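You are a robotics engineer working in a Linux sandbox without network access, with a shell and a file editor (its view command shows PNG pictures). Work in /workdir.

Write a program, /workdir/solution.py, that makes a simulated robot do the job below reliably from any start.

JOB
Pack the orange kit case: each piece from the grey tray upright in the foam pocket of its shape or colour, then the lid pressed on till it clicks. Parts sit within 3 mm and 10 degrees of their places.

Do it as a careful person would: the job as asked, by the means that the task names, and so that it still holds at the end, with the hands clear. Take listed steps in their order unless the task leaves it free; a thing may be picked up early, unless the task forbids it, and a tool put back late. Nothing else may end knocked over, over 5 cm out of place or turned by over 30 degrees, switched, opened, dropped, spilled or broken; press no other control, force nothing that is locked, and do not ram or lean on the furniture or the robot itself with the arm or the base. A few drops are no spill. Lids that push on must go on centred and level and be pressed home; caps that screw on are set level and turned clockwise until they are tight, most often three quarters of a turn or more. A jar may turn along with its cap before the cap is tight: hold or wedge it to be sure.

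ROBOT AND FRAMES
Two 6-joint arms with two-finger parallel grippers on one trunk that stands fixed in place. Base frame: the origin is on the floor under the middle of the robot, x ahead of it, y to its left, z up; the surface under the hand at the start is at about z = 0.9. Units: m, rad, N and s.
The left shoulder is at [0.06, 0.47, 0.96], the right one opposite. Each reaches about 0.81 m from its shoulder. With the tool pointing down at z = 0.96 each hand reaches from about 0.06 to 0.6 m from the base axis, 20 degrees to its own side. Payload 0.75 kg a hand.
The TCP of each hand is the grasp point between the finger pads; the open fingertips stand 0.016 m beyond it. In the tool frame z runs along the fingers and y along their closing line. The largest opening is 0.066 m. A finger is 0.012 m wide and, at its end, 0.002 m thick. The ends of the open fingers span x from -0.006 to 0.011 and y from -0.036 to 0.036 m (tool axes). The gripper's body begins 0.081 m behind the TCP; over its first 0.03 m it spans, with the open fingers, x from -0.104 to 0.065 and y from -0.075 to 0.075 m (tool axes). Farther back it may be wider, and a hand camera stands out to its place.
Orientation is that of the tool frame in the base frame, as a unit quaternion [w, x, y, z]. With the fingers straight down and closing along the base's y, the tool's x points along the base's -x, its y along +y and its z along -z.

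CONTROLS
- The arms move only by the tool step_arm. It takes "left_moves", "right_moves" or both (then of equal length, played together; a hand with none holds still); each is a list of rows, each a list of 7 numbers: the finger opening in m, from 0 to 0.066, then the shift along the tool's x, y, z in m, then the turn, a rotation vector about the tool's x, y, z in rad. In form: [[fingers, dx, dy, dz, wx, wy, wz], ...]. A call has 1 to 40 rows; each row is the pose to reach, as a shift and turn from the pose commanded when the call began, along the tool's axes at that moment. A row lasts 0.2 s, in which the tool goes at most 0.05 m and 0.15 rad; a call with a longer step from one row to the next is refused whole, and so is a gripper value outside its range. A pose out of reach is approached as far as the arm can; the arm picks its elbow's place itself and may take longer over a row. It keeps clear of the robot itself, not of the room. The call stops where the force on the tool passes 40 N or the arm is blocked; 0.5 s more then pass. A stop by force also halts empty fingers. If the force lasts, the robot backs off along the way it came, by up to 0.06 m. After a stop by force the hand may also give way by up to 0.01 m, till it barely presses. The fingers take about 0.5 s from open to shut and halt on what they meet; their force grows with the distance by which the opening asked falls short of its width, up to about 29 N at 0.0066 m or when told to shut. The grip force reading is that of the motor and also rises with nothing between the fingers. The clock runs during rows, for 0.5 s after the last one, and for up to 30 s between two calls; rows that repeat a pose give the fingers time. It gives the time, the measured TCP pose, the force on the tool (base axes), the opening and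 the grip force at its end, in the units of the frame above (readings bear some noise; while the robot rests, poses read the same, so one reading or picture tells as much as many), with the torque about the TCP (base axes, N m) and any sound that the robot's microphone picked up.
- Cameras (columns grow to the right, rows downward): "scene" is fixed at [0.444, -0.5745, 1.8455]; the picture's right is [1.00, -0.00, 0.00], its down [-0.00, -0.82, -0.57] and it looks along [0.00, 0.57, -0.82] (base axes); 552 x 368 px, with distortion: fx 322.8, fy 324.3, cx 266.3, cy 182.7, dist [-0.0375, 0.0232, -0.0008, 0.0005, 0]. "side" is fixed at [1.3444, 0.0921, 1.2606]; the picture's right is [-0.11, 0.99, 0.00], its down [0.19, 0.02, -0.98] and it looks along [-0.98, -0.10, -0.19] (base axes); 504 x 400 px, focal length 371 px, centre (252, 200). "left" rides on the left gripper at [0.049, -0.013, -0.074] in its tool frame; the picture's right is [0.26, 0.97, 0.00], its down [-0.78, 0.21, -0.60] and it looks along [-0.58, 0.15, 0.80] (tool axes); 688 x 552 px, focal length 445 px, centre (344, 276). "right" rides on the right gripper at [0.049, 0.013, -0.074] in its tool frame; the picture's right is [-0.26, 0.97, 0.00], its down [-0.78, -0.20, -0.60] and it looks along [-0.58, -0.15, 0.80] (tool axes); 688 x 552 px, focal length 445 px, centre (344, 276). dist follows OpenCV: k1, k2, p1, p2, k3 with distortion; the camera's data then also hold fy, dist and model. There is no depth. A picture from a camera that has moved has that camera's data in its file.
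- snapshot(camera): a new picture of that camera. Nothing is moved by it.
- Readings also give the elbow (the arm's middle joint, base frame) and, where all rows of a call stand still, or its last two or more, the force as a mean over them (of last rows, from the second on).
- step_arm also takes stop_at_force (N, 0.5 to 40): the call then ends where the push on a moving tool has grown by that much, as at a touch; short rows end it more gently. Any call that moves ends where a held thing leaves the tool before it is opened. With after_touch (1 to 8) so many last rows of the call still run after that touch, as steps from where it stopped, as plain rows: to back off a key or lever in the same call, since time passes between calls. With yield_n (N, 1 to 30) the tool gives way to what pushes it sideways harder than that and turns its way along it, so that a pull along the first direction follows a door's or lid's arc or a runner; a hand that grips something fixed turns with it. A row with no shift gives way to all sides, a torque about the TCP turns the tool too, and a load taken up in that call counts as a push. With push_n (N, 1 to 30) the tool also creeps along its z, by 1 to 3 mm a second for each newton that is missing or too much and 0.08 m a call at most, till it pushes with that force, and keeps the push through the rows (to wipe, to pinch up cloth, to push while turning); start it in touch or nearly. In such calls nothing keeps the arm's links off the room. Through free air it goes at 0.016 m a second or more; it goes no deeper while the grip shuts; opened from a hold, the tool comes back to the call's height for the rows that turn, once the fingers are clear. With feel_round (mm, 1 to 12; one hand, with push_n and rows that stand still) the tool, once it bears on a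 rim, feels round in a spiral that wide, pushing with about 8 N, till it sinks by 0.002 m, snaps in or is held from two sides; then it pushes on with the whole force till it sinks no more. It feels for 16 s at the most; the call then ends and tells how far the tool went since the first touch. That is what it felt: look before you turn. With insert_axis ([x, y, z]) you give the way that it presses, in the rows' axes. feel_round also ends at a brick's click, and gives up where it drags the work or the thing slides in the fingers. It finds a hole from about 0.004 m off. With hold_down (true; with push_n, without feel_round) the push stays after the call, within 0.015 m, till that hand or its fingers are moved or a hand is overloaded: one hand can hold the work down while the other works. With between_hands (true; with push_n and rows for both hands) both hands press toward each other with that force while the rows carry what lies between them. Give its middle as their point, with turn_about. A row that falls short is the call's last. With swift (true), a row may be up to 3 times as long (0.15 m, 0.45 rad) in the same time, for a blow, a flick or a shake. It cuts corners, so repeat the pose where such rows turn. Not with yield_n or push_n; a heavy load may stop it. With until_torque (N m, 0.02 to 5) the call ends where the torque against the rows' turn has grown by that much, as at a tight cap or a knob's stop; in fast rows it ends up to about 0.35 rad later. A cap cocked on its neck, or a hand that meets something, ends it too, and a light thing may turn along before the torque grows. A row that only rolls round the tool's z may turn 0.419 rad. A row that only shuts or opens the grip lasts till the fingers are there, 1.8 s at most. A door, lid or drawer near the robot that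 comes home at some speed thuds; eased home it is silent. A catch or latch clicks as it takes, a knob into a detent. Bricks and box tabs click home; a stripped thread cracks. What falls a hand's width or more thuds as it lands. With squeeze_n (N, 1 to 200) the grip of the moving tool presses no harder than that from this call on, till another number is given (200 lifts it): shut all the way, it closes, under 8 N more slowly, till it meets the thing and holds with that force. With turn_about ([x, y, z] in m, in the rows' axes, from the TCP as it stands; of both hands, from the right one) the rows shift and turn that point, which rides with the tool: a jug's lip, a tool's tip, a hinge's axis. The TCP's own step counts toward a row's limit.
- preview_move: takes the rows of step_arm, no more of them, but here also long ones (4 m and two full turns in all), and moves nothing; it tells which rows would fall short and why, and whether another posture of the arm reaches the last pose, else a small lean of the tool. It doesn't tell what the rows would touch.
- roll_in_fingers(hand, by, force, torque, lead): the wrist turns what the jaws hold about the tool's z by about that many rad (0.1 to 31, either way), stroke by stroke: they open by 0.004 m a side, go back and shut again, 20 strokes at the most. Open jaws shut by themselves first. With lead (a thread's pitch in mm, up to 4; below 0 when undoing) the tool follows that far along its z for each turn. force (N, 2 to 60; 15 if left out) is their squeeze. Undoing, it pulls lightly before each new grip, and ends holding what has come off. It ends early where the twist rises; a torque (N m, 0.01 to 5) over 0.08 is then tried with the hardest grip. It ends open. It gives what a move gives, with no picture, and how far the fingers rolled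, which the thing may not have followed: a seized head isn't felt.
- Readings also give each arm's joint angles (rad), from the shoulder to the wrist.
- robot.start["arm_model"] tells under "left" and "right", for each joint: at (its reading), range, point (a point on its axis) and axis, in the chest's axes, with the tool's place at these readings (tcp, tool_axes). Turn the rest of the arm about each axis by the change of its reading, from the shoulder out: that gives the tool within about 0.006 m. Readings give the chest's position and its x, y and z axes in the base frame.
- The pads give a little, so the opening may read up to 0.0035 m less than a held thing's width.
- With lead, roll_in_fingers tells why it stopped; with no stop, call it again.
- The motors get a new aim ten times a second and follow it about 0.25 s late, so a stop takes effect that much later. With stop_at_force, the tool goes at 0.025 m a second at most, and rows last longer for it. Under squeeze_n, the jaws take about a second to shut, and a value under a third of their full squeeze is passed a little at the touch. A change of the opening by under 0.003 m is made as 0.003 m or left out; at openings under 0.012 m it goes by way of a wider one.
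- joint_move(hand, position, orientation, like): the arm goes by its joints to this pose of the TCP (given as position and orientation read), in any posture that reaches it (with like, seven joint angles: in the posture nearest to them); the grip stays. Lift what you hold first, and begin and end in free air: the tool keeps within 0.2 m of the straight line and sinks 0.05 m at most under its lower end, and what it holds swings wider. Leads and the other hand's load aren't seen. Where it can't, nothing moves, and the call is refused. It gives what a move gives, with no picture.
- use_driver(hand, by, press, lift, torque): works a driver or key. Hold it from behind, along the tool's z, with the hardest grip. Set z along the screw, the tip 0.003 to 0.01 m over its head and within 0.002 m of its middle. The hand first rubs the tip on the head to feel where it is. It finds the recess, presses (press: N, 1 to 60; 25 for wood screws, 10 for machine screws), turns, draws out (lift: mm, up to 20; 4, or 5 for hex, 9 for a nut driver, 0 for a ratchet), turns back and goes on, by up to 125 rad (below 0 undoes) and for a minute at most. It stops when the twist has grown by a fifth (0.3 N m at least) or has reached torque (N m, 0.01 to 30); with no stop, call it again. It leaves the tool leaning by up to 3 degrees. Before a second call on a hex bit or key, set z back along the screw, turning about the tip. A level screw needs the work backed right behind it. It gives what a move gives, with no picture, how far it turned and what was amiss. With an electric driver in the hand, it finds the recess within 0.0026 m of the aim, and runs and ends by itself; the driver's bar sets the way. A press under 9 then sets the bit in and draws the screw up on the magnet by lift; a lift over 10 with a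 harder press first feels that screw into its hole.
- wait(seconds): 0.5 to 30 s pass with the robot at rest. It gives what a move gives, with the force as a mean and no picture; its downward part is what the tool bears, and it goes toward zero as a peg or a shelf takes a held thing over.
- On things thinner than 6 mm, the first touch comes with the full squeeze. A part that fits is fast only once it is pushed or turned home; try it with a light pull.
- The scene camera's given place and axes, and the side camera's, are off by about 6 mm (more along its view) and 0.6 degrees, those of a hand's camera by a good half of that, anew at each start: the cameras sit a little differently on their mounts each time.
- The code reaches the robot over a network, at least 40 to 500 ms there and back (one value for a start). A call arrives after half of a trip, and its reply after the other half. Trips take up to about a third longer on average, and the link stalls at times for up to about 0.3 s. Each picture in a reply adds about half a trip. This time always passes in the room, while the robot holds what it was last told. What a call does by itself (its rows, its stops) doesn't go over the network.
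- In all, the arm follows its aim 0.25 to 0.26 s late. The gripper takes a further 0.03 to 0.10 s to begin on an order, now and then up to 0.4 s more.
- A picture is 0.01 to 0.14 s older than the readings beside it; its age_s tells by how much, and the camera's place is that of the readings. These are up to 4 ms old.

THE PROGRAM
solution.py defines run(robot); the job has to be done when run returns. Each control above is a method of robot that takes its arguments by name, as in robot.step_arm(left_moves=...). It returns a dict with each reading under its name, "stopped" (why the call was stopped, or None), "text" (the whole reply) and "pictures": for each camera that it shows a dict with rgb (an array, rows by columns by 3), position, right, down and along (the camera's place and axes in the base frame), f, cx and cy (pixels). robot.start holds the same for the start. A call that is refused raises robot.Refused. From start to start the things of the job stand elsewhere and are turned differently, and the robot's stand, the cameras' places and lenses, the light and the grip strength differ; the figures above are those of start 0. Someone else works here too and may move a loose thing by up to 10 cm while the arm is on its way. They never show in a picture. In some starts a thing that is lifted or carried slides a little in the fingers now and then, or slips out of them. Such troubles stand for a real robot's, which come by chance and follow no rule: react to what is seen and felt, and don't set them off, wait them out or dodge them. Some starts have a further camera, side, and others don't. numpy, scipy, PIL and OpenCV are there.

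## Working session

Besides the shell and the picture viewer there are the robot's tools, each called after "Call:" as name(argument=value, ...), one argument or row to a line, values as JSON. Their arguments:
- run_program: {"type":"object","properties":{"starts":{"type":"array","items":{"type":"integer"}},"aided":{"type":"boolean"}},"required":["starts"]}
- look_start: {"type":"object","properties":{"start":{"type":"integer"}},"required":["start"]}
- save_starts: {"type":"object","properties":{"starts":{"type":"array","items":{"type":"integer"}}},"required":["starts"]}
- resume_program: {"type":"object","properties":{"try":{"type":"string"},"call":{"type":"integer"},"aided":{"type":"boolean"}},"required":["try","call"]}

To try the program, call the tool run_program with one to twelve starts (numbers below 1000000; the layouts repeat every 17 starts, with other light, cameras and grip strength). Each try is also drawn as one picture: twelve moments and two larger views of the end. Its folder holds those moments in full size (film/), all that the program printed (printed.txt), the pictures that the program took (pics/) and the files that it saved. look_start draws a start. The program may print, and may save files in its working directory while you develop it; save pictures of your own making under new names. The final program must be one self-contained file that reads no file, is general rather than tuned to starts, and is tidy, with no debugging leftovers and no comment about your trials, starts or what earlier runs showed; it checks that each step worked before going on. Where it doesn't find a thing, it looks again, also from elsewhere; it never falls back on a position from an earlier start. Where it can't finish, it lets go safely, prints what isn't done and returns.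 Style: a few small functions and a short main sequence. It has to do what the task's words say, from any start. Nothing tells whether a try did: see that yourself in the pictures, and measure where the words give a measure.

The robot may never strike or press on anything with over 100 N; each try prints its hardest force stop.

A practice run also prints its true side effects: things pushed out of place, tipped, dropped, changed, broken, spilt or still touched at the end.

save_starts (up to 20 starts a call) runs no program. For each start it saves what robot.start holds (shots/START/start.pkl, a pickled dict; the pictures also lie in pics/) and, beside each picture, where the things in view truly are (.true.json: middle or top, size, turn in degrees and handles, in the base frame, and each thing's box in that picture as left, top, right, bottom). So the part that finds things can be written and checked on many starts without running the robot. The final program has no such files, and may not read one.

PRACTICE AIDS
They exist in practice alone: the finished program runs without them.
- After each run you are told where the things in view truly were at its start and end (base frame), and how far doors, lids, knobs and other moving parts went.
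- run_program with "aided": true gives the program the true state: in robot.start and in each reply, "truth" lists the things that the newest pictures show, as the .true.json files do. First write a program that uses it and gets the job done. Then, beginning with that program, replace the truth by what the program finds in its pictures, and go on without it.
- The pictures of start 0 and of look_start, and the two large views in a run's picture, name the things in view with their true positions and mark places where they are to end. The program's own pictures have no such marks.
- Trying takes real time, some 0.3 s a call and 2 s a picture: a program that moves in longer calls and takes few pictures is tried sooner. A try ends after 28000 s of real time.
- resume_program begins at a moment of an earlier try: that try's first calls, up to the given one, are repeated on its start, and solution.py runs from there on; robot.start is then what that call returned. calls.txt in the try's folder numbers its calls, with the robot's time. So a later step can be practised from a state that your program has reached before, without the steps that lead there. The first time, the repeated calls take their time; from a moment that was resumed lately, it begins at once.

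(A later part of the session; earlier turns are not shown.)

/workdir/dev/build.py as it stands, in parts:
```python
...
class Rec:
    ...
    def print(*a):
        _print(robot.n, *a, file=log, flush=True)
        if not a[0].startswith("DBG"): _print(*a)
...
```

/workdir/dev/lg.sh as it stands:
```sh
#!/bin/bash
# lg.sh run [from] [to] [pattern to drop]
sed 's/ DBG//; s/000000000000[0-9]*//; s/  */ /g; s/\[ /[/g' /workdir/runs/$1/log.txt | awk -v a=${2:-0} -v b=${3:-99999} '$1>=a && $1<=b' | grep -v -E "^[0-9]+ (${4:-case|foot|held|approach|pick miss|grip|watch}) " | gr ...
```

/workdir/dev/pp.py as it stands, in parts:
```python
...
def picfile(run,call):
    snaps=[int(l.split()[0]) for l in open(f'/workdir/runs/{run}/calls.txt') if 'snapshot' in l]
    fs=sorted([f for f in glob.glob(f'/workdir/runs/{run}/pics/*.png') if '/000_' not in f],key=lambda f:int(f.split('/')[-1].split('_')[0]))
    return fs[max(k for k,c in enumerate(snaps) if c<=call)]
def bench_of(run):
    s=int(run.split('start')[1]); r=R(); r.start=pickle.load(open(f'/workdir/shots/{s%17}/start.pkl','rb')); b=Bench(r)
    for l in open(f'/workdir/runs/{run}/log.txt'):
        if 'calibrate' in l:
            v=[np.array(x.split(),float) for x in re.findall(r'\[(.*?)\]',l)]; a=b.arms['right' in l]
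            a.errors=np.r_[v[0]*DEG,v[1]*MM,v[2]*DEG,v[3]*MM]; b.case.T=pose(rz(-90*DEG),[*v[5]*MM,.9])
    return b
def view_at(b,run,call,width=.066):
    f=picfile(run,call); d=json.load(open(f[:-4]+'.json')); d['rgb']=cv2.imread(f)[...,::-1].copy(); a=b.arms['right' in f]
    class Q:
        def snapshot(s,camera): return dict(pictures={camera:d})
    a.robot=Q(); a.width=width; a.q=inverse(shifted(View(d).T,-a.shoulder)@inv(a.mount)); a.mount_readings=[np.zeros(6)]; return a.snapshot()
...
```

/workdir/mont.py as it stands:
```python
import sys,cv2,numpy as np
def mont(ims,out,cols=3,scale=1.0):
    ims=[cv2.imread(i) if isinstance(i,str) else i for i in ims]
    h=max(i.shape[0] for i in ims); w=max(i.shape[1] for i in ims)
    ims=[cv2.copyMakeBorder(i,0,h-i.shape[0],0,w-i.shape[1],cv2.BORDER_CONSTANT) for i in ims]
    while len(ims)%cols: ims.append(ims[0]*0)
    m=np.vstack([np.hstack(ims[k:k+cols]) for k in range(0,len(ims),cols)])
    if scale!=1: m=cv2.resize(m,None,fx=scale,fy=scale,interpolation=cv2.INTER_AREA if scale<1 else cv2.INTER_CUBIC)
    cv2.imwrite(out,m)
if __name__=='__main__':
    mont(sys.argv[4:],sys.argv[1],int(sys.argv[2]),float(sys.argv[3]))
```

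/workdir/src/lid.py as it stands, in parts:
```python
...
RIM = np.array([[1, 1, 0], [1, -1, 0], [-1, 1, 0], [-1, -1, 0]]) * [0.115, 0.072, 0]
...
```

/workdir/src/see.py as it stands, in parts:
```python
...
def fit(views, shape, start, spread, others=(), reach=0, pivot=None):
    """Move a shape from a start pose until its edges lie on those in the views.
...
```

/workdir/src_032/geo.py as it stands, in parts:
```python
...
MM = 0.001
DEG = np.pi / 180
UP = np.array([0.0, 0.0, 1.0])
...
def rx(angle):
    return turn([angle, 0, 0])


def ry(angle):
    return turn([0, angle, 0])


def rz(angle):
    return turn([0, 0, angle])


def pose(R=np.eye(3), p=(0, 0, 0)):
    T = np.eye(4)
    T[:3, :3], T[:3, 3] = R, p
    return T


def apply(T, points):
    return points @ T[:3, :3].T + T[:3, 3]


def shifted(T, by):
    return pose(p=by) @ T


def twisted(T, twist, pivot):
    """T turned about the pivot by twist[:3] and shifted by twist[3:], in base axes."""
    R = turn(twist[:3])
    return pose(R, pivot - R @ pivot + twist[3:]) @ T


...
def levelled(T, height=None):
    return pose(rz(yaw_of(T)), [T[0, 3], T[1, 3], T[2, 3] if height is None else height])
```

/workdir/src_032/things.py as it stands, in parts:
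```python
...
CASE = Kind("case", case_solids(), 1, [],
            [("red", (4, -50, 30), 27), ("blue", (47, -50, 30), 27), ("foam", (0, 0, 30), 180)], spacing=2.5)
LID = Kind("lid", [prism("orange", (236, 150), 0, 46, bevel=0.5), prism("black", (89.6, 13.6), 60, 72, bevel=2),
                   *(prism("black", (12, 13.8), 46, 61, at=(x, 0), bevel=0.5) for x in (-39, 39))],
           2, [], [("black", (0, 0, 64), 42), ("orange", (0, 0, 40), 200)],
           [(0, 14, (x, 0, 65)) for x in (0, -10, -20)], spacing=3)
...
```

```bash
cd /workdir/dev; ./lg.sh 035_start31 0 9999 'case|held|locate|found' | head -150
```

```text
21 calibrate right 6 1.17 [0.9 0.5 -0.6 -4.2 -0.3 1.5] [-0.1 1.2 0.8] [-0.2 -0.1 0.1] [4.6 2.4 0.1] [3.6 2.2 0.5] [619.9 -84.6]
36 calibrate left 6 0.91 [0.6 0. -0.1 -1.8 -2. -1.9] [-1.7 -1.7 2.5] [0.1 -0.3 -0.1] [-4.4 0.2 5.8] [-4.9 1.6 6.5] [619.9 -84.6]
44 hook [1.4 0.9 6.5] [-1.4 -1.7 7. ]
45 hook [-39.3 -5.2 12.8] [6.1 2.3 2.7]
59 not there meter
72 not there meter
91 hop meter left slant 15 0.04 17.2 False [463.9 31.4]
93 approach 0.49 253 [0. -0.3 -0.1 -0.7 -1.1 -0.7]
95 pick miss [0.1 -0.2 0.4]
96 grip 0.0395 0.04 31.0 [-0.1 -0.4 -0.1]
105 set down [0.3 -0.3 -0.9]
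109 other meter 0.44 552 0.53 555 [3.3 1.6 -179.9 0.3 1.2 0.3]
111 hop meter right slant 60 0.05 11.7 True [623.5 -38.7]
115 approach 0.28 270 [-0.3 -0.1 -0.7 0.3 0.1 0.6]
121 hop battery left slant 20 0.02 14.6 False [511.9 79.4]
123 approach 0.71 149 [0.6 -0.7 0.9 0.7 0.5 2.5]
125 pick miss [0.5 -0.3 2.5]
128 grip 0.0191 0.02 31.5 [0.7 -0.3 1.7]
134 set down [3.6 -2.9 9.3]
138 other battery 0.22 198 0.67 144 [-41.3 99.2 -134.3 14.9 -20.7 -14.5]
141 other battery 0.49 198 0.82 144 [-25.8 -6.2 -4.8 -1.9 -1.6 7.4]
141 letters 54.4116828918457 224.56441345214844
143 letters 57.71588134765625 233.47070922851566
145 other sealant 0.41 350 0.55 340 [0.6 -6.3 12.4 -1.8 0.1 1. ]
145 hop sealant left slant 35 0.029 13.1 False [463.9 -68.6]
148 approach 0.37 228 [-0.1 0. -0.1 1.3 -1.2 -0.6]
150 pick miss [0.3 -0.4 0.8]
151 grip 0.0273 0.029 31.2 [0.4 0.1 0.7]
159 set down [2. -1.4 -1.1]
166 hop sealant right slant 25 0.029 6.8 True [625.4 -176.6]
168 approach 0.43 323 [0.2 -0.1 0.3 0.8 0.6 0.1]
170 pick miss [0.4 -0.2 -0.2]
171 grip 0.0273 0.029 31.6 [-0.9 -0.6 -2.7]
177 far 0.44 208 1.0 [0.1 0. -0.5 0.1 0. -0.1]
178 foot [-0.7 0.3 4.1] [-0.1 -0.1 -0.1] [0.4 0.2 0.8]
179 foot [0.5 1.1 -7.2] [-0. -0.3 -0. ] [5.8 2.8 -0.2]
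180 foot [-0.2 0.3 -17.5] [0. 0.2 -0.1] [-1.3 -0.7 1.3]
186 seated sealant 0.44 484 [0.8 -0.5 -0.3 0.3 0.6 0.1]
189 hop hot transmitter left slant 55 0.021 11.7 True [555.1 -91.6]
191 approach 0.57 104 [0.2 0.1 -0.2 -0.6 -0.8 0.7]
194 pick miss [0.9 0.6 2.1]
196 grip 0.0196 0.021 30.4 [0.5 0.5 0.9]
208 foot [-0.8 1.9 6.9] [0.2 -0.2 0.2] [-1.2 2. -1.8]
208 foot [-0.8 1.9 6.9] [0.2 -0.2 0.2] [-1.2 2. -1.8]
209 foot [-0.2 0.4 -7.7] [-0.1 -0.1 -0. ] [2.3 -0.9 0.7]
210 foot [-0.5 -0.5 -19.5] [0.4 0.5 -0. ] [-0.6 0.9 0.5]
217 seated hot transmitter 0.57 352 [-0.9 -0.7 -0.1 -0.3 -0.5 0. ]
220 hop cold transmitter left slant 35 0.021 11.6 False [463.9 -68.6]
222 approach 0.52 134 [-0.2 0.2 0.2 0.1 -0.3 1. ]
224 pick miss [0.1 0.9 0.1]
225 grip 0.0224 0.021 30.6 [-0.4 0. -0. ]
234 set down [0.5 0.3 -0.4]
241 hop cold transmitter right slant 20 0.021 5.3 True [555.9 -133.9]
243 approach 0.53 255 [0.3 0. 0.1 0.6 -0.4 0.3]
245 pick miss [0.4 -0.3 -0.2]
246 grip 0.0226 0.021 31.3 [1.6 1. -0.6]
252 far 0.42 178 0.99 [-0. -0.6 -0.2 0.3 0.1 -0.8]
253 foot [-0.5 -0.3 4.8] [0.2 -0. 0.2] [3.1 1.5 0.2]
254 foot [0.8 0.7 -8.3] [-0.2 -0.1 -0. ] [-0.1 -0.2 0.5]
255 foot [0.7 0.5 -12.2] [-0.2 -0.2 -0. ] [1.6 1.1 0.5]
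261 seated cold transmitter 0.57 352 [-0.3 0.4 0.2 -0. -0.6 -0. ]
265 hop radio left slant 35 0.022 12.1 False [463.9 -68.6]
267 approach 0.62 127 [0.2 0.1 0.8 0.1 -0.7 -0.2]
269 pick miss [0.2 0.4 0.5]
270 grip 0.0209 0.022 31.3 [-0.2 0.7 -0.5]
280 set down [0.4 -0.3 -0.2]
287 hop radio right slant 20 0.022 5.7 True [555.9 -177. ]
289 approach 0.6 218 [0.6 -0.1 2. 0.8 0.7 -0.7]
292 pick miss [0.5 -1.5 0.1]
293 grip 0.0209 0.022 31.1 [0.8 -1.2 -0.7]
300 foot [-0.7 -0.6 4.9] [-0.1 -0. 0. ] [6. 0.8 0.9]
301 foot [-0.5 -0.3 -9.2] [-0.1 0. 0.2] [2.9 0.8 0.5]
302 foot [0.2 0.1 -18.2] [0. 0. -0.1] [3.2 1. 2.6]
308 seated radio 0.69 310 [0.1 -0.1 -0.2 -0.2 -0.9 -1.3]
312 hop union left slant 45 0.021 8.6 True [553.8 -44.7]
314 approach 0.49 92 [0. -0.1 0. 0.7 -1.2 -1.1]
316 pick miss [-0.2 -0.4 0.7]
317 grip 0.0195 0.021 31.6 [-0.4 -0.9 0.6]
319 far 0.42 171 0.99 [0. -1.1 -0.2 0.2 -0.1 -2.1]
321 far 0.42 173 1.04 [0. 1.4 0.2 -0.1 0.1 1.3]
323 far 0.38 171 1.0 [0.1 0.6 -0.2 0.4 0.1 0.7]
327 foot [-0. 0.5 5.8] [-0.1 -0.2 0.1] [3.5 -5.2 -0.1]
328 foot [-0.2 0.1 -6.5] [-0.1 -0.1 -0. ] [5.4 -5.2 -0.8]
329 foot [-0.4 -0.2 -19. ] [0. 0.4 0.1] [-1.4 0.8 -0.7]
335 seated union 0.6 200 [0.1 0.8 0. -1.4 0.9 0.2]
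337 hop union left slant 40 0.021 6.9 True [555.1 3. ]
339 approach 0.48 107 [-0. 0. 0.2 0.1 -0.8 0.5]
341 pick miss [0. -0.3 0.4]
342 grip 0.0195 0.021 31.2 [0.3 -0.2 0.2]
346 far 0.43 184 1.03 [-0.3 -0.3 0.9 0. -0.1 0.2]
349 foot [-0. 0.6 4.2] [0. 0. 0.1] [4.8 -4.2 -0.5]
350 foot [-0.9 0.7 -8.9] [-0.1 0. 0.4] [4.8 -3.5 0.1]
351 foot [-0.5 -1. -17.5] [-0.3 0.1 0.3] [0.3 -0.3 -0.1]
357 seated union 0.64 200 [0.2 0.3 -0. -1.4 -0.2 -0.1]
361 letters 56.88225479125977 225.82143249511722
363 hop meter right slant -55 0.05 13.7 True [623.1 -38.3]
367 approach 0.53 438 [-0. -0. -0.3 -0.2 0.9 2.3]
369 pick miss [0.8 -0. -0.4]
370 grip 0.0495 0.05 31.5 [0.7 0.4 -0.6]
376 far 0.47 310 1.24 [0.8 12.5 1. -1.4 0.1 4.2]
378 foot [0.1 -0.8 5.1] [-0.1 0.2 -0.2] [2.4 2.6 -2.9]
379 foot [-1.4 0.6 -0. ] [0.4 -0.6 0.3] [3.5 4.4 1.1]
379 foot [-1.4 0.6 -0. ] [0.4 -0.6 0.3] [3.5 4.4 1.1]
383 far 0.45 311 1.19 [0.9 12.5 0.7 -1.2 0.1 3.9]
388 foot [-0.7 -0.1 5.4] [0. 0.1 0.1] [5.2 6. -2.1]
389 foot [0.1 0.8 -5.9] [0. -0.4 0.1] [4.9 4.8 -2.6]
389 foot [0.1 0.8 -5.9] [0. -0.4 0.1] [4.9 4.8 -2.6]
389 foot [0.1 0.8 -5.9] [0. -0.4 0.1] [4.9 4.8 -2.6]
390 foot [0.2 1.7 -15.2] [-0.3 -0.5 0.3] [1.4 1.7 4.3]
396 seated meter 0.6 742 [-0.1 -0.3 0.4 0.5 -0.2 -0. ]
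400 letters 54.74310455322266 227.52144775390624
402 letters 55.8353630065918 230.39880981445316
402 hop battery left slant 70 0.02 19.9 False [463.9 -108.6]
405 approach 0.81 106 [-0.4 0.2 0.6 1.1 -2.7 0.9]
407 pick miss [0.1 0.8 -0.6]
408 grip 0.0191 0.02 30.6 [-0. 0.5 -0.3]
414 set down [0.6 -2. 8.6]
422 hop battery right slant 40 0.036 6.6 True [623.8 -128.9]
424 approach 0.63 113 [-0.3 0.2 -0.1 2.1 -0.4 1. ]
426 pick miss [-0.9 0.2 0.4]
427 grip 0.035 0.036 31.0 [0. 0.5 0.2]
431 Stopped by an error: TimeoutError('budget')
431 Traceback (most recent call last):
436 set down [1.1 -0. 0.8]
439 Not in place: battery, lid
```

```bash
cd /workdir/runs/035_start31; sed -n '128,136p;409,416p' calls.txt | cut -c1-420; grep -E "^(12[89]|13[0-6]|40[89]|41[0-6]) " log.txt | cut -c1-200; ls
```

```text
128 518.1 s step_arm
129 520.8 s step_arm
130 521.2 s snapshot
131 525.4 s step_arm
132 525.8 s snapshot
133 527.6 s step_arm
134 529.6 s step_arm
135 531.0 s step_arm
136 533.5 s step_arm
409 1258.0 s step_arm
410 1258.5 s snapshot
411 1264.1 s step_arm
412 1264.8 s snapshot
413 1266.8 s step_arm
414 1268.8 s step_arm
415 1270.1 s step_arm
416 1273.2 s step_arm
128 DBG grip 0.0191 0.02 31.5 [ 0.7 -0.3  1.7]
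130 DBG held battery 0.48 0.61 106 [-1.4 -1.5 -4.1  0.3  1.4  1.5]
132 DBG held battery 0.71 0.74 104 [-0.   0.  -0.4 -0.4  0.1 -1.7]
134 DBG set down [ 3.6 -2.9  9.3]
408 DBG grip 0.0191 0.02 30.6 [-0.   0.5 -0.3]
410 DBG held battery 0.31 0.76 74 [-1.4  2.  -0.7  0.2  1.3  0.8]
412 DBG held battery 0.49 0.54 84 [ 0.8 -1.7  0.3 -3.7 -1.6 -4.4]
414 DBG set down [ 0.6 -2.   8.6]
calls.txt
film
film.png
log.txt
pics
printed.txt
solution.py
```

```bash
cd /workdir/dev; cat build.py harness.py; cat ../src/head.txt; cat ../src/calib.py; cat ../src/geo.py
```

```text
"""build.py [dbg]: join the modules into /workdir/solution.py"""
import re,sys
dbg=len(sys.argv)>1
out=[]
for m in 'geo shape things see find arm calib plan bench handle lid task'.split():
    s=open(f'/workdir/src/{m}.py').read()
    s=re.sub(r'^from \w+ import \*\n','\n\n',s)
    if not dbg:
        s=''.join(l for l in s.splitlines(True) if 'DBG' not in l)
    out.append(s)
head=open('/workdir/src/head.txt').read()
s=head+''.join(out)
if dbg:
    s=s.replace('def run(robot):','def main(robot):')+'''

import time, pickle, sys
np.set_printoptions(precision=1, suppress=True, linewidth=170)
_print = print
class Rec:
    def __init__(s, robot, budget): s.r = robot; s.start = robot.start; s.Refused = robot.Refused; s.n = 0; s.t = 0; s.end = time.time() + budget
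    def __getattr__(s, name):
        f = getattr(s.r, name)
        def g(**kw):
            if time.time() > s.end: s.end += 1e5; raise TimeoutError("budget")
            try: r = f(**kw)
            except s.Refused as e: print("DBG REFUSED", name, e); raise
            s.n += 1; s.t = r.get("time_s", s.t)
            if name != "snapshot":
                if r.get("stopped"): print("DBG STOP", name, r["stopped"])
                for l in r["text"].split("\\n"):
                    if l.startswith("heard"): print("DBG", l)
            return r
        return g
def run(robot):
    global print
    robot = Rec(robot, %s); log = open("log.txt", "w"); t0 = time.time()
    def print(*a):
        _print(robot.n, *a, file=log, flush=True)
        if not a[0].startswith("DBG"): _print(*a)
    main(robot); _print("calls", robot.n, "real", round(time.time() - t0))
''' % sys.argv[1]
open('/workdir/solution.py','w').write(s)
from util import *
class Rec:
    """robot wrapper that logs calls and pictures"""
    def __init__(s,robot,budget=1500): s.r=robot; s.start=robot.start; s.Refused=robot.Refused; s.pics=[]; s.last=robot.start; s.n=0; s.end=time.time()+budget
    def __getattr__(s,name):
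        f=getattr(s.r,name)
        def g(**kw):
            if time.time()>s.end: s.end+=1e5; raise TimeoutError('budget')
            r=f(**kw); s.n+=1
            if name=='snapshot': s.truth=r.get('truth')
            else:
                s.last=r
                if r.get('stopped'): print('STOP',s.n,name,r['stopped'])
            return r
        return g
import copyreg,traceback,os
def _mk(picture,T,free,q):
    v=View(picture); v.T=T; v.free=free; v.q=q; return v
copyreg.pickle(View,lambda v:(_mk,(v.picture,v.T,v.free,getattr(v,'q',None))))
import things as _th
_K={k.name:k for k in vars(_th).values() if isinstance(k,Kind)}
def _kind(n): return _K[n]
copyreg.pickle(Kind,lambda k:(_kind,(k.name,)))
CUR=[None]
def _rec(): return CUR[0]
copyreg.pickle(Rec,lambda r:(_rec,()))
def checkpoint(robot,name,state):
    pickle.dump((robot.n,state),open(f'ck_{name}.pkl','wb')); print('CK',name,'call',robot.n,'t',robot.last['time_s'])
def restore(robot,path):
    CUR[0]=robot; robot.n,state=pickle.load(open('/workdir/runs/'+path,'rb')); return state
def tr(robot,kind,near):
    t=[t for t in robot.truth or [] if KINDS.get(t['name']) is kind]
    if not t: return None
    t=min(t,key=lambda t:norm(t['centre']-near)); return np.array(t['centre'])*1000,t['yaw'],t['tilt']
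def save(name,view,items,scale=1): cv2.imwrite(f'{name}.png',draw(view,items,scale))
"""Pack the orange kit case and press its lid on.

The hand cameras find each thing by fitting its known shape to the edges in their pictures. Both arms are first
calibrated on the case. Each piece is then picked, lowered into its pocket and checked there; last, the lid is hooked
over the foam while the other hand watches, and pressed down until it clicks.
"""
from arm import *
# ---------------------------------------------------------------- calibration

ERROR_SPREAD = np.array([0.03] * 6 + [0.005] * 3 + [0.006] * 3 + [0.003] * 3)


def finger_shift(arm, views):
    """How far the camera sits off its mount, from where it sees the open fingers."""
    blend = np.mean([view.picture["rgb"] for view in views], axis=0)
    view = View({**views[0].picture, "rgb": blend}).placed(arm.mount)
    matches = [fit([view], finger_shape(OPEN), pose(p=[0, 0, z]), [1e-4] * 3 + [0.004] * 3, reach=44)
               for z in (-0.008, -0.004, 0, 0.004, 0.008)]
    return -max(matches, key=lambda m: m.quality).T[:3, 3]


def solve_errors(arm, sights, case, case_spread, shift=None):
    """Set the arm's errors, and give the case's pose, so that all sights of the case agree; also their scatter."""
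    middle, spread = np.zeros(15), ERROR_SPREAD.copy()
    if shift is not None:
        middle[12:], spread[12:] = shift, 0.6 * MM

    def misses(x):
        arm.errors = middle + x[:15] * spread
        at = twisted(case, np.array([0, 0, 4 * x[15], x[16], x[17], 0]) * case_spread, case[:3, 3])
        return at, np.ravel([weight @ twist_between(at, arm.tool_at(q) @ arm.camera @ seen, at[:3, 3])
                             for q, seen, weight in sights])

    at, left = misses(least_squares(lambda x: np.r_[misses(x)[1], x], np.zeros(18)).x)
    return at, np.sqrt(np.mean(left ** 2))


def sight_case(view, case, sure):
    """The case in a view from an arm whose errors are not yet known."""
    loose = [0.04] * 3 + [0.01] * 3
    match = fit([view], CASE.shape, case, loose, reach=20 if sure else 60, pivot=view.T[:3, 3])
    if match.quality < 0.55:
        match = max([match] + spot(view, CASE), key=lambda m: m.quality)
    return fit([view], CASE.shape, match.T, loose, reach=12)


def calibrate(arm, case, case_spread):
    """Look at the case in very different postures and work out the arm's errors. Gives the case's pose, or None."""
    poses, joints = (np.concatenate(x) for x in zip(*(
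        arm.viewpoints(apply(case, CASE.shape.centre), distance, CLEAR + 0.04) for distance in (0.24, 0.32))))
    chosen = [norm(joints - np.median(joints, axis=0), axis=1).argmin()]
    while len(chosen) < 6:
        chosen.append(norm((joints[:, None] - joints[chosen]) * [3, 2, 2, 1, 2, 0.7], axis=2).min(1).argmax())
    sights, views, at = [], [], case
    while chosen:
        chosen.sort(key=lambda k: -norm(joints[k] - arm.q))
        arm.travel(poses[chosen.pop()])
        views.append(view := arm.snapshot())
        match = sight_case(view, at, len(sights) > 2)
        if match.quality > 0.55 and match.count > 120:
            scatter = inv(match.information) + np.diag([0.0007] * 3 + [0.0002] * 3) ** 2
            sights.append((view.q, inv(view.T) @ match.T, np.linalg.cholesky(inv(scatter)).T))
            at, _ = solve_errors(arm, sights, case, case_spread)
    if len(sights) < 4:
        return None
    at, scatter = solve_errors(arm, sights, case, case_spread, finger_shift(arm, views))
    print("DBG calibrate", arm.side, len(sights), round(scatter, 2), arm.errors[:6] / DEG, arm.errors[6:9] / MM, arm.errors[9:12] / DEG, arm.errors[12:] / MM, finger_shift(arm, views) / MM, at[:2, 3] / MM)
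    return at if scatter < 2.5 else None
import copy
import re
from collections import namedtuple
from contextlib import suppress

import cv2
import numpy as np
from numpy.linalg import inv, norm
from scipy.optimize import least_squares
from scipy.spatial.transform import Rotation

MM = 0.001
DEG = np.pi / 180
UP = np.array([0.0, 0.0, 1.0])
TABLE = 0.9


# ---------------------------------------------------------------- poses

def turn(vector):
    return cv2.Rodrigues(np.asarray(vector, float))[0]


def turn_of(R):
    return Rotation.from_matrix(R[:3, :3]).as_rotvec()


def rx(angle):
    return turn([angle, 0, 0])


def ry(angle):
    return turn([0, angle, 0])


def rz(angle):
    return turn([0, 0, angle])


def pose(R=np.eye(3), p=(0, 0, 0)):
    T = np.eye(4)
    T[:3, :3], T[:3, 3] = R, p
    return T


def apply(T, points):
    return points @ T[:3, :3].T + T[:3, 3]


def shifted(T, by):
    return pose(p=by) @ T


def twisted(T, twist, pivot):
    """T turned about the pivot by twist[:3] and shifted by twist[3:], in base axes."""
    R = turn(twist[:3])
    return pose(R, pivot - R @ pivot + twist[3:]) @ T


def twist_between(A, B, pivot):
    """The twist about the pivot that takes A to B."""
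    D = B @ inv(A)
    return np.r_[turn_of(D), apply(D, pivot) - pivot]


def unit(v):
    return v / np.maximum(norm(v, axis=-1, keepdims=True), 1e-12)


def yaw_of(T):
    return np.arctan2(T[1, 0], T[0, 0])


def lean_of(T):
    return np.arccos(np.clip(T[2, 2], -1, 1))


def levelled(T, height=None):
    return pose(rz(yaw_of(T)), [T[0, 3], T[1, 3], T[2, 3] if height is None else height])
```

```bash
cd /workdir/dev; python pp.py 035_start31 123 130 132 138 410 412
```

```text
(no output)
```

View /workdir/v/a.png

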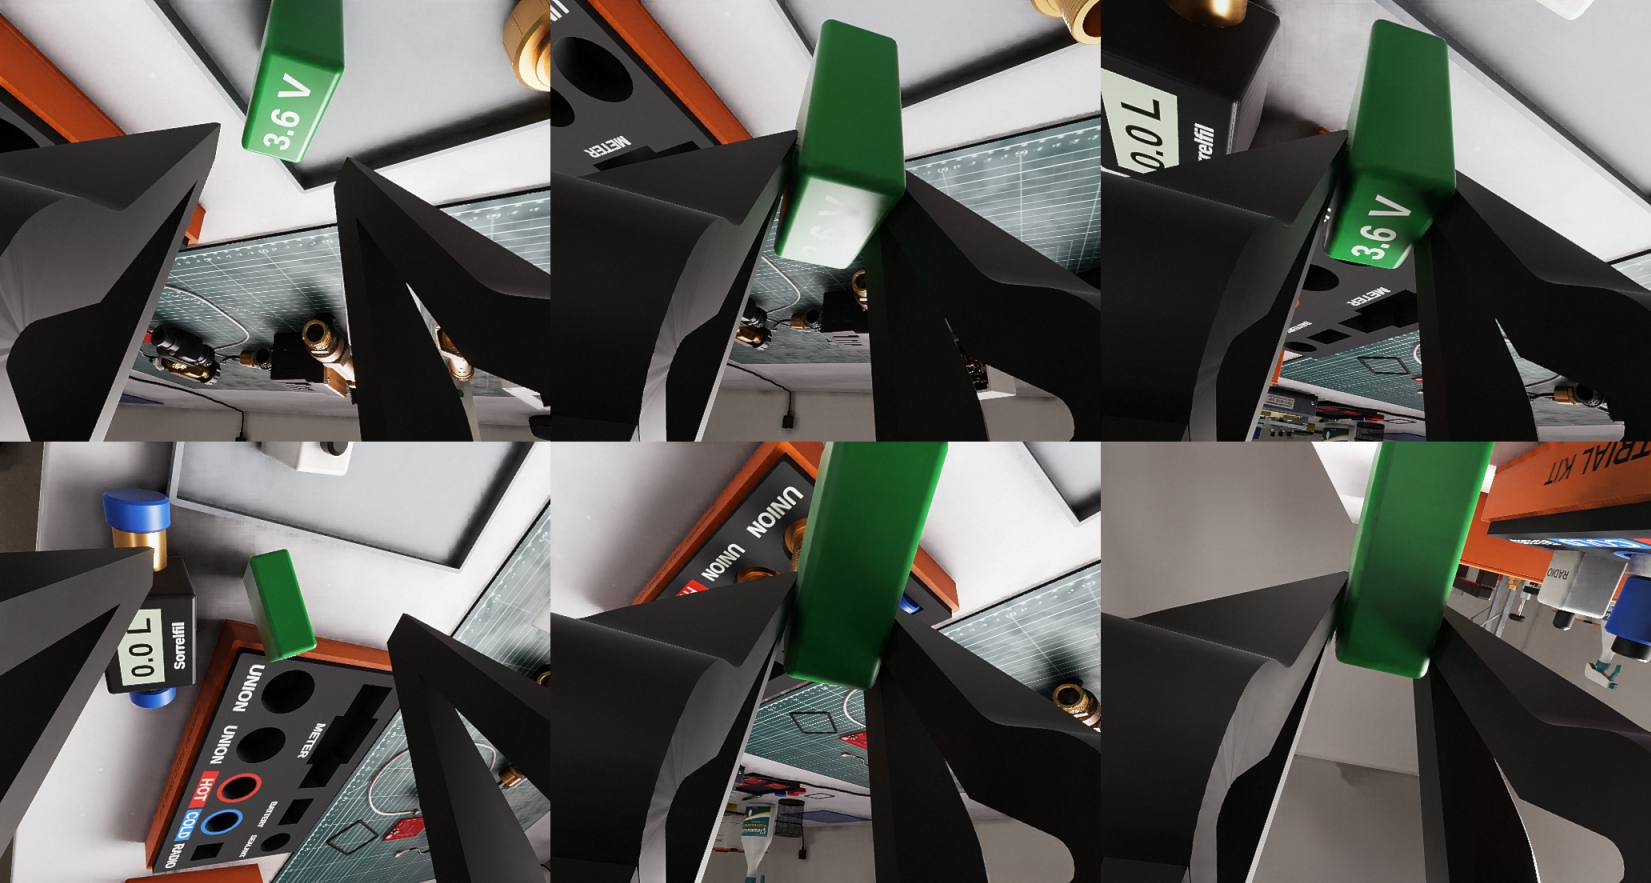

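```bash
cd /workdir/runs; for r in 032_* 034_* 035_*; do echo "== $r"; grep -E "DBG (hop lid|rim|watch|press|heard|STOP|approach|lost lid)" $r/log.txt | awk '/hop lid/{f=1} f' | sed 's/ DBG//; s/  */ /g; s/\[ /[/g' | awk '{ if($2=="watch") printf "w%s ", $3; else if($2=="press") printf "P%s ", $3; else if($2=="rim") {s=$0; sub(/.*\] \[/,"",s); printf "[%s ", s} else if ($2=="hop") printf "\n  hop%s ", $6; else if($2=="approach") printf "a%s ", $3; else printf "%s ", $2 }'; echo; done | cut -c1-420; grep -h "set down" 03[245]*/log.txt | sed 's/.*\[//; s/\]//' | awk '{print int($3+100.5)-100}' | sort -n | uniq -c | tr '\n' ';'
```

```text
== 032_start0

  hop50 a0.38 STOP lost 
  hop50 a0.39 STOP lost 
  hop50 a0.35 w0.68 [69. 68.9 69.9 69.8] w0.55 [33. 40.4 40.9 48.3] w0.55 [32.9 40.4 40.9 48.4] w0.51 [24.1 24.9 24.1 24.9] P10 P15 P20 heard: P25 
== 032_start1

  hop40 a0.55 w0.57 [71.8 73.9 71.8 73.9] w0.48 [32.2 39.3 41. 48.1] w0.48 [32.4 39.6 41.1 48.3] w0.45 [23.5 25.1 24.3 25.9] P10 P15 P20 heard: P25 
== 032_start11

  hop55 a0.38 w0.6 [94.8 81.1 93.5 79.9] w0.5 [29.1 33.9 30.1 34.9] w0.57 [23.8 37. 31.1 44.3] w0.47 [24.2 24.1 24.5 24.4] P10 P15 P20 heard: P25 
== 032_start12

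  hop15 a0.79 w0.57 [65.8 64.7 68.4 67.3] w0.51 [35.5 43.2 43.4 51.1] w0.5 [31.7 38.8 39.9 47. ] w0.5 [23.6 25.2 24.1 25.7] P10 P15 P20 heard: P25 
== 032_start2

  hop20 a0.66 w0.48 [70.7 69. 71.4 69.7] w0.42 [34.3 41.4 42.2 49.3] w0.41 [34.4 41.6 42.3 49.5] w0.33 [24.9 25.6 24.9 25.6] P10 P15 P20 heard: P25 
== 032_start3

== 032_start4

== 032_start5

  hop30 a0.59 w0.53 [64.2 60.5 67.4 63.7] w0.45 [35.5 43.5 43.6 51.5] w0.45 [34.8 42.7 42.9 50.7] w0.37 [30. 29.2 29.9 29.1] w0.52 [71.1 72.2 69.8 71. ] w0.47 [41.5 32.4 51.1 42. ] w0.47 [40.8 33.9 47. 40.1] w0.35 [25.2 24.2 25. 24. ] P10 P15 P20 heard: P25 
== 032_start6

  hop15 a0.49 w0.51 [67.7 68.5 67.8 68.6] w0.43 [34.5 40.9 44. 50.5] w0.38 [32. 39.2 40.6 47.7] w0.32 [25.1 25.2 25.1 25.2] P10 P15 P20 heard: P25 
== 032_start7

  hop15 a0.75 w0.66 [69.9 69.5 71.2 70.8] w0.69 [34.7 42.6 42.1 50. ] w0.69 [34.7 42.7 42.2 50.1] w0.49 [25.6 24.9 25.3 24.5] P10 P15 P20 heard: P25 
== 032_start8

  hop20 a0.52 w0.54 [75.8 76.8 75.1 76.1] w0.48 [34.8 42.7 41.9 49.8] w0.48 [34.8 42.8 41.8 49.8] w0.38 [24.7 24.1 24.8 24.2] P10 P15 P20 heard: P25 
== 032_start9

  hop20 a0.31 w0.53 [69.3 70.6 63.7 65. ] w0.37 [34.7 40.9 43.6 49.8] w0.37 [32. 39.3 40. 47.3] w0.34 [25.5 25. 25.4 24.9] P10 P15 P20 P25 heard: P30 
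== 034_start3

  hop40 a0.45 w0.48 [71.1 70. 71.5 70.5] w0.51 [37.3 45.4 43.9 52. ] w0.51 [32.6 40.9 41.2 49.5] w0.29 [25.2 26. 24.8 25.7] P10 P15 P20 heard: P25 
== 034_start4

  hop15 a0.5 w0.49 [71.9 75.1 69.5 72.7] w0.47 [36.7 45.1 43.2 51.6] w0.43 [32.6 39.4 40.3 47.1] w0.38 [24.8 24.4 25.1 24.8] P10 P15 P20 P25 heard: P30 
== 035_start30

  hop5 a0.6 
  hop55 a0.43 w0.63 [59.6 58.3 61.5 60.1] w0.5 [34.4 41.5 43.4 50.4] w0.48 [31.4 38.7 40.3 47.7] w0.48 [25.2 25. 24.4 24.2] P10 P15 P20 heard: P25 
== 035_start31

== 035_start34

  hop50 a0.15 
  hop50 a0.15 
  hop50 a0.16 
  hop50 a0.15 
  hop50 a0.16 
  hop50 a0.17 
  hop50 a0.2 
== 035_start35

  hop40 a0.3 w0.58 [73. 72.4 74.2 73.6] w0.55 [36.6 44.4 45.1 52.9] w0.56 [32. 39.8 40.4 48.2] w0.44 [26.3 27.7 23.4 24.8] P10 P15 P20 heard: P25 
== 035_start39

  hop30 a0.74 w0.57 [71.5 72.1 67. 67.6] w0.5 [27.5 34.3 38.6 45.4] w0.53 [33.8 40.9 42.3 49.4] w0.48 [23.4 25. 23.6 25.2] P10 P15 P20 heard: P25 
== 035_start40

  hop15 a0.47 w0.46 [70.7 67.8 74.6 71.7] w0.45 [34.6 43. 40.6 49.1] w0.43 [34.4 41.8 41.4 48.7] w0.34 [24.8 24.8 25. 25. ] P10 P15 P20 P25 heard: P30 
== 035_start42

  hop20 a0.48 w0.53 [66.3 70. 61.9 65.6] w0.45 [34.2 41.8 42.4 50. ] w0.44 [32.1 39.6 40.7 48.2] w0.41 [25. 24.9 24.7 24.6] P10 P15 P20 heard: P25 
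== 035_start43

  hop20 a0.37 w0.54 [72.5 76.2 58.1 61.9] w0.46 [35.5 42.6 43.4 50.5] w0.45 [33.5 39.6 41.2 47.4] w0.39 [24.4 25.2 24.2 25.1] P10 P15 P20 heard: P25 
== 035_start44

  hop45 a0.4 w0.6 [66.1 65.8 67.3 67. ] w0.47 [35.3 42.1 42.8 49.7] w0.48 [35. 42.3 42.5 49.9] w0.44 [25.8 25.5 25.1 24.8] P10 P15 P20 heard: P25 
== 035_start45

  hop55 a0.31 w0.51 [65.5 63.1 68.5 66.2] w0.13 
  hop55 a0.31 w0.51 [56.3 54. 72.2 69.9] w0.43 [41.4 50.3 37.5 46.3] w0.37 [33.5 41.3 40.5 48.3] w0.39 [23.8 22.8 28.1 27.2] w0.51 [70. 71.2 66.7 68. ] w0.37 [30.6 27. 31.1 27.5] w0.27 [10.2 9.3 18.9 18. ] w0.28 [-7.9 4.2 -8.5 3.5] P10 P15 P20 P25 P30 P35 STOP w0.13 
  hop55 a0.25 
  hop55 a0.3 
  hop55 a0.31 w0.49 [66.6 65.5 62.5 61.4] w0.49 [49.3 54.8 59.2 64.7] w0.44 [33.1 40.7 41. 48.7] w0.32 [28.7 28.5 22.8 22.6] w0.49 [68.9 67. 73.8 72. ] w0.42 [41.9 36. 49.2 43.3] w0.4 [39.3 31.9 48. 40.6] w0.32 [28.1 27.7 24.5 24.1] w0.46 [72.5 67.4 73.5 68.4] w0.44 [35.3 43.4 43. 51.2] 
== 035_start49

  hop15 a0.38 w0.42 [65.5 66.8 65.8 67. ] w0.43 [36.2 44. 44.5 52.2] w0.44 [32.4 40. 40.1 47.6] w0.23 [27.1 24.4 24.5 21.7] P10 P15 P20 P25 heard: P30 
== 035_start50

  hop25 a0.78 w0.6 [70.9 69.7 72.1 71. ] w0.55 [33. 41.7 41. 49.7] w0.55 [34.1 42. 41.8 49.7] w0.47 [23.7 25.4 24.1 25.9] P10 P15 P20 heard: P25 
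      3 -3;      9 -2;     27 -1;     34 0;      4 1;      4 2;      1 4;      2 9;      1 11;      1 102;      1 111;
```

```bash
cd /workdir/dev; ./lg.sh 035_start45 455 520 'locate|found'; cat util.py | head -60
```

```text
455 pick miss [0. 0.8 0.5]
456 grip 0.0156 0.014 22.4 [0.1 0.8 0.4]
458 held lid 0.34 0.37 156 [-0.2 -0.1 -1.4 1.6 0.8 -3.4]
460 case 0.69 803 0.69 803 [-0.1 -0.1 -0.2 1.4 -1.4 0.2]
465 watch 0.51 535 [-1.1 0.7 -1.2 -1. -0.7 -3.8]
465 case 0.66 486 0.66 486 [0. -0.3 0. 0.1 -0.1 0.3]
465 rim [-0.8 -0.3 65.8] [65.5 63.1 68.5 66.2]
467 watch 0.13 535 [-0.1 -2.8 0.3 1.8 -1.5 -13.1]
470 held lid 0.15 0.38 148 [-0.2 -3.1 0.7 -1.9 -0.8 -4.5]
474 set down [2.2 1.3 2. ]
484 hop lid right slant 55 0.014 12.6 True [537.5 22.5]
486 approach 0.31 235 [0.4 -0.3 0.2 0.4 -0.7 0.4]
488 pick miss [0.2 1.2 0. ]
489 grip 0.0156 0.014 21.9 [0.3 1.4 -0.3]
491 held lid 0.34 0.36 155 [-0.4 -0.5 -1.1 0.3 -0.4 -0.5]
493 case 0.69 808 0.69 808 [-0.1 -0.1 -0.1 0.5 -0.8 0.2]
498 watch 0.51 541 [-4.1 0.7 -1.2 -1.9 -5.5 -6.5]
498 case 0.64 490 0.65 490 [0. -0.3 0. 0. 0.1 0.3]
498 rim [4.4 -1.1 63.1] [56.3 54. 72.2 69.9]
501 watch 0.43 522 [2.9 -0.3 0.4 1.8 4.6 2.1]
501 case 0.69 265 0.7 258 [-0.1 -0.3 -0.1 0.4 -0.3 -0.9]
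501 rim [-9.8 -2.3 43.9] [41.4 50.3 37.5 46.3]
503 watch 0.37 520 [-0. -0. 0.2 -0.8 2. 1.1]
503 case 0.77 250 0.77 250 [-0. -0.3 0. -0.2 0.1 -0.6]
503 rim [-6.3 -3.5 40.9] [33.5 41.3 40.5 48.3]
505 watch 0.39 529 [-2.1 1.1 -0.8 -0.5 0.6 -0.8]
505 case 0.77 246 0.77 246 [-0.1 -0. 0. 0.1 -0. -0.8]
505 rim [-3.7 -0.4 25.5] [23.8 22.8 28.1 27.2]
509 watch 0.51 541 [0.8 -0.8 0.4 0.6 -4.6 -1. ]
509 case 0.65 507 0.66 507 [-0. -0.3 0. -0.3 -0. 0.2]
509 rim [3.2 -0.4 69. ] [70. 71.2 66.7 68. ]
513 watch 0.37 528 [1.9 -1.6 -0.1 -2.6 7.1 -18.4]
513 case 0.78 246 0.78 246 [0. -0.4 -0.3 0. -0.5 -1.1]
513 rim [-5.4 -3.3 29. ] [30.6 27. 31.1 27.5]
515 watch 0.27 546 [0.9 -4.3 -0.5 11.4 -2.7 -11.2]
515 case 0.75 243 0.74 243 [-0. -0. 0.1 0.4 0. -0.1]
515 rim [9.8 -5.3 14.1] [10.2 9.3 18.9 18. ]
517 watch 0.28 535 [0.6 -5.6 -0.3 4.3 0.3 0.4]
517 case 0.79 277 0.79 277 [-0.1 -0.3 -0.4 -0.9 -1.2 -1.2]
517 rim [0.6 2.5 -2.2] [-7.9 4.2 -8.5 3.5]
518 press 10 [0.9 1.1 13.1] [0.1 0.4 0.4 -2.8 1.1 2.4] False
519 press 15 [-0.4 0.6 18.7] [-0.1 0.6 0.7 -4.2 0. 1.8] False
520 press 20 [-3. -1.7 18.4] [-1.3 1.8 1.1 -6. -1.2 -9.5] False
import sys; sys.path[:0]=['/workdir/src','/workdir']
from find import *
import pickle,glob,json,time
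from mont import mont
np.set_printoptions(precision=1,suppress=True,linewidth=170)
KINDS={'trial meter':METER,'spare battery pack':BATTERY,'sealant bottle':BOTTLE,'pipe union':UNION,'hot line transmitter':HOT,'cold line transmitter':COLD,'radio module':RADIO,'orange case lid':LID,'orange kit case':CASE}
def truth(s):
    out={}
    for f in glob.glob(f'/workdir/shots/{s}/pics/*.true.json'):
        d=json.load(open(f))
        for t in d if isinstance(d,list) else d['things']:
            if t['name'] in KINDS: out[t['name'],tuple(t['centre'])]=t
    return list(out.values())
def draw(view,items,scale=1):
    im=cv2.resize(np.ascontiguousarray(np.clip(view.blurred[1] if 'dist' in view.picture else view.picture['rgb'],0,255).astype(np.uint8)[...,::-1]),None,fx=scale,fy=scale,interpolation=cv2.INTER_CUBIC)
    for k,(sh,T) in enumerate(items):
        c=view.contour(sh,T,[it for j,it in enumerate(items) if j!=k])
        for p,cr in zip(c[1],c[4]): cv2.circle(im,tuple(np.round(((p+.5)*scale-.5)*16).astype(int).tolist()),12,(255,255,0) if cr else (255,0,255),-1,cv2.LINE_AA,4)
    return im
```

```bash
cd /workdir/dev; cat > u37.py <<'E'
from pp import *
np.set_printoptions(precision=1,suppress=True,linewidth=160)
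for run in sys.argv[1:]:
    b=bench_of(run); L=open(f'/workdir/runs/{run}/log.txt').read().split('\n')
    hop=[l for l in L if 'hop lid' in l][-1]; xy=np.array(re.findall(r'\[(.*?)\]',hop)[0].split(),float)
    b.case.T=pose(rz(-90*DEG),[*xy*MM,.9]); seen=set()
    for l in L:
        if ' rim ' in l and l.split()[0] not in seen:
            c=int(l.split()[0]); seen.add(str(c)); p,h=[np.array(x.split(),float) for x in re.findall(r'\[(.*?)\]',l)]
            T=pose(ry(-(h[0]+h[1]-h[2]-h[3])/2/230)@rx((h[0]+h[2]-h[1]-h[3])/2/144),p*MM)
            v=view_at(b,run,c)
            if len(seen)==1:
                k=max((fit([v],CASE.shape,b.case.T@pose(rz(a*DEG)),[0.005, 0.005, 0.03, 0.01, 0.01, 0.002],[(LID.shape,b.case.T@T)],12) for a in (-6,-3,0,3,6)),key=lambda m:m.quality); b.case.T=levelled(k.T,.9)
            T=b.case.T@T; t0=time.time()
            ms=[fit([v],LID.shape,shifted(twisted(T,[*T[:3,1]*pt*DEG,0,0,0],apply(T,np.array([0,0,.065]))),d*MM*UP),[.04]*3+[.006]*3,reach=24) for pt in (0,-8,8) for d in (0,-12,12)]+[fit([v],LID.shape,b.case.T@b.lid.seat,[.04]*3+[.006]*3,reach=24)]
            rim=lambda m:apply(inv(b.case.T)@m.T,RIM)[:,2]/MM
            k=int(np.argmax([m.quality for m in ms]))
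            print(run[-2:],c,h,'%.2f'%ms[0].quality,rim(ms[0]),k,'%.2f'%ms[k].quality,rim(ms[k]),(ms[k].T-ms[0].T)[:2,3]/MM,'%.1fs'%(time.time()-t0))
E
python u37.py 035_start45 035_start49 035_start35 035_start40
```

```text
45 465 [65.5 63.1 68.5 66.2] 0.51 [65.2 67.8 62.6 65.1] 3 0.51 [66.5 67.4 62.7 63.6] [ 0.4 -0.3] 0.3s
45 498 [56.3 54.  72.2 69.9] 0.51 [68.9 71.5 53.4 56. ] 3 0.51 [69.  71.5 53.4 55.8] [ 0. -0.] 0.3s
45 501 [41.4 50.3 37.5 46.3] 0.28 [37.7 42.7 47.7 52.7] 8 0.30 [38.2 38.7 46.6 47.1] [ 4.7 -1.8] 0.3s
45 503 [33.5 41.3 40.5 48.3] 0.31 [41.1 41.4 39.4 39.7] 3 0.32 [24.6 45.  12.9 33.3] [-8.3 -2.8] 0.3s
45 505 [23.8 22.8 28.1 27.2] 0.40 [24.  23.9 24.6 24.4] 1 0.40 [24.  23.8 24.5 24.4] [ 0. -0.] 0.2s
45 509 [70.  71.2 66.7 68. ] 0.51 [67.1 66.  70.8 69.7] 7 0.51 [67.2 66.  70.9 69.6] [0. 0.] 0.3s
45 513 [30.6 27.  31.1 27.5] 0.39 [26.4 30.6 23.5 27.7] 9 0.41 [23.6 26.5 25.7 28.7] [ 1.  -4.2] 0.3s
45 515 [10.2  9.3 18.9 18. ] 0.29 [14.7 15.4 14.6 15.3] 0 0.29 [14.7 15.4 14.6 15.3] [0. 0.] 0.3s
45 517 [-7.9  4.2 -8.5  3.5] 0.31 [-25.8  -1.1 -32.   -7.2] 9 0.35 [31.2 35.6 32.6 37. ] [-2.4  1.6] 0.3s
45 576 [66.6 65.5 62.5 61.4] 0.49 [65.7 64.8 62.  61.1] 1 0.49 [65.8 64.8 61.9 61. ] [ 0. -0.] 0.3s
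45 578 [49.3 54.8 59.2 64.7] 0.48 [48.4 54.1 58.6 64.3] 3 0.48 [48.6 54.1 58.2 63.7] [ 0.2 -0.2] 0.3s
45 582 [33.1 40.7 41.  48.7] 0.44 [32.3 40.  40.4 48.1] 0 0.44 [32.3 40.  40.4 48.1] [0. 0.] 0.3s
45 584 [28.7 28.5 22.8 22.6] 0.32 [28.6 27.7 24.3 23.4] 2 0.34 [25.9 28.9 16.  18.9] [-8.7 -1.8] 0.3s
45 588 [68.9 67.  73.8 72. ] 0.48 [68.1 66.4 73.4 71.6] 0 0.48 [68.1 66.4 73.4 71.6] [0. 0.] 0.3s
45 591 [41.9 36.  49.2 43.3] 0.42 [41.  35.4 48.6 43. ] 2 0.42 [41.1 35.4 48.8 43.1] [-0.  0.] 0.2s
45 593 [39.3 31.9 48.  40.6] 0.39 [38.4 31.2 47.5 40.3] 1 0.39 [38.4 31.2 47.4 40.2] [ 0. -0.] 0.2s
45 595 [28.1 27.7 24.5 24.1] 0.31 [27.9 26.9 26.4 25.3] 0 0.31 [27.9 26.9 26.4 25.3] [0. 0.] 0.2s
45 599 [72.5 67.4 73.5 68.4] 0.46 [71.7 66.7 73.  68. ] 1 0.46 [71.6 66.7 72.9 68. ] [ 0. -0.] 0.3s
45 601 [35.3 43.4 43.  51.2] 0.44 [34.4 42.8 42.5 50.8] 3 0.45 [36.9 42.1 43.8 49. ] [ 0.7 -0.3] 0.3s
49 373 [65.5 66.8 65.8 67. ] 0.42 [65.1 66.3 65.7 66.9] 0 0.42 [65.1 66.3 65.7 66.9] [0. 0.] 0.2s
49 376 [36.2 44.  44.5 52.2] 0.43 [35.8 43.5 44.4 52.1] 0 0.43 [35.8 43.5 44.4 52.1] [0. 0.] 0.2s
49 379 [32.4 40.  40.1 47.6] 0.43 [32.  39.5 40.  47.6] 2 0.43 [32.1 39.6 40.  47.6] [-0.  0.] 0.3s
49 381 [27.1 24.4 24.5 21.7] 0.23 [26.8 24.  24.4 21.7] 1 0.33 [-2.7 -1.9 -1.9 -1.2] [-0.4 -0.6] 0.3s
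35 339 [73.  72.4 74.2 73.6] 0.58 [73.5 72.8 74.5 73.8] 0 0.58 [73.5 72.8 74.5 73.8] [0. 0.] 0.3s
35 343 [36.6 44.4 45.1 52.9] 0.55 [37.1 44.8 45.3 53. ] 7 0.56 [37.9 44.1 45.2 51.4] [ 0.4 -0.6] 0.3s
35 346 [32.  39.8 40.4 48.2] 0.56 [32.6 40.3 40.7 48.4] 9 0.56 [33.5 39.6 40.5 46.6] [ 0.5 -0.6] 0.3s
35 348 [26.3 27.7 23.4 24.8] 0.44 [26.8 28.2 23.7 25. ] 1 0.44 [26.8 28.2 23.6 24.9] [ 0. -0.] 0.3s
40 325 [70.7 67.8 74.6 71.7] 0.46 [71.8 74.4 68.1 70.7] 3 0.46 [72.3 74.8 68.  70.5] [-0.  -0.1] 0.2s
40 327 [34.6 43.  40.6 49.1] 0.45 [49.1 40.6 43.2 34.7] 0 0.45 [49.1 40.6 43.2 34.7] [0. 0.] 0.2s
40 329 [34.4 41.8 41.4 48.7] 0.41 [48.2 41.7 41.3 34.7] 5 0.43 [48.8 41.3 42.  34.5] [0.2 0.2] 0.2s
40 331 [24.8 24.8 25.  25. ] 0.34 [25.1 24.8 25.1 24.8] 0 0.34 [25.1 24.8 25.1 24.8] [0. 0.] 0.2s
```

```bash
cd /workdir/dev; cat > u38.py <<'E'
from pp import *
ims=[cv2.imread(picfile(r,c))[:420,40:640] for r,c in (('035_start45',501),('035_start45',513),('035_start45',491),('035_start49',379),('035_start49',381),('035_start50',999))]
mont(ims,'/workdir/v/a.png',3,1)
E
python u38.py
```

```text
(no output)
```

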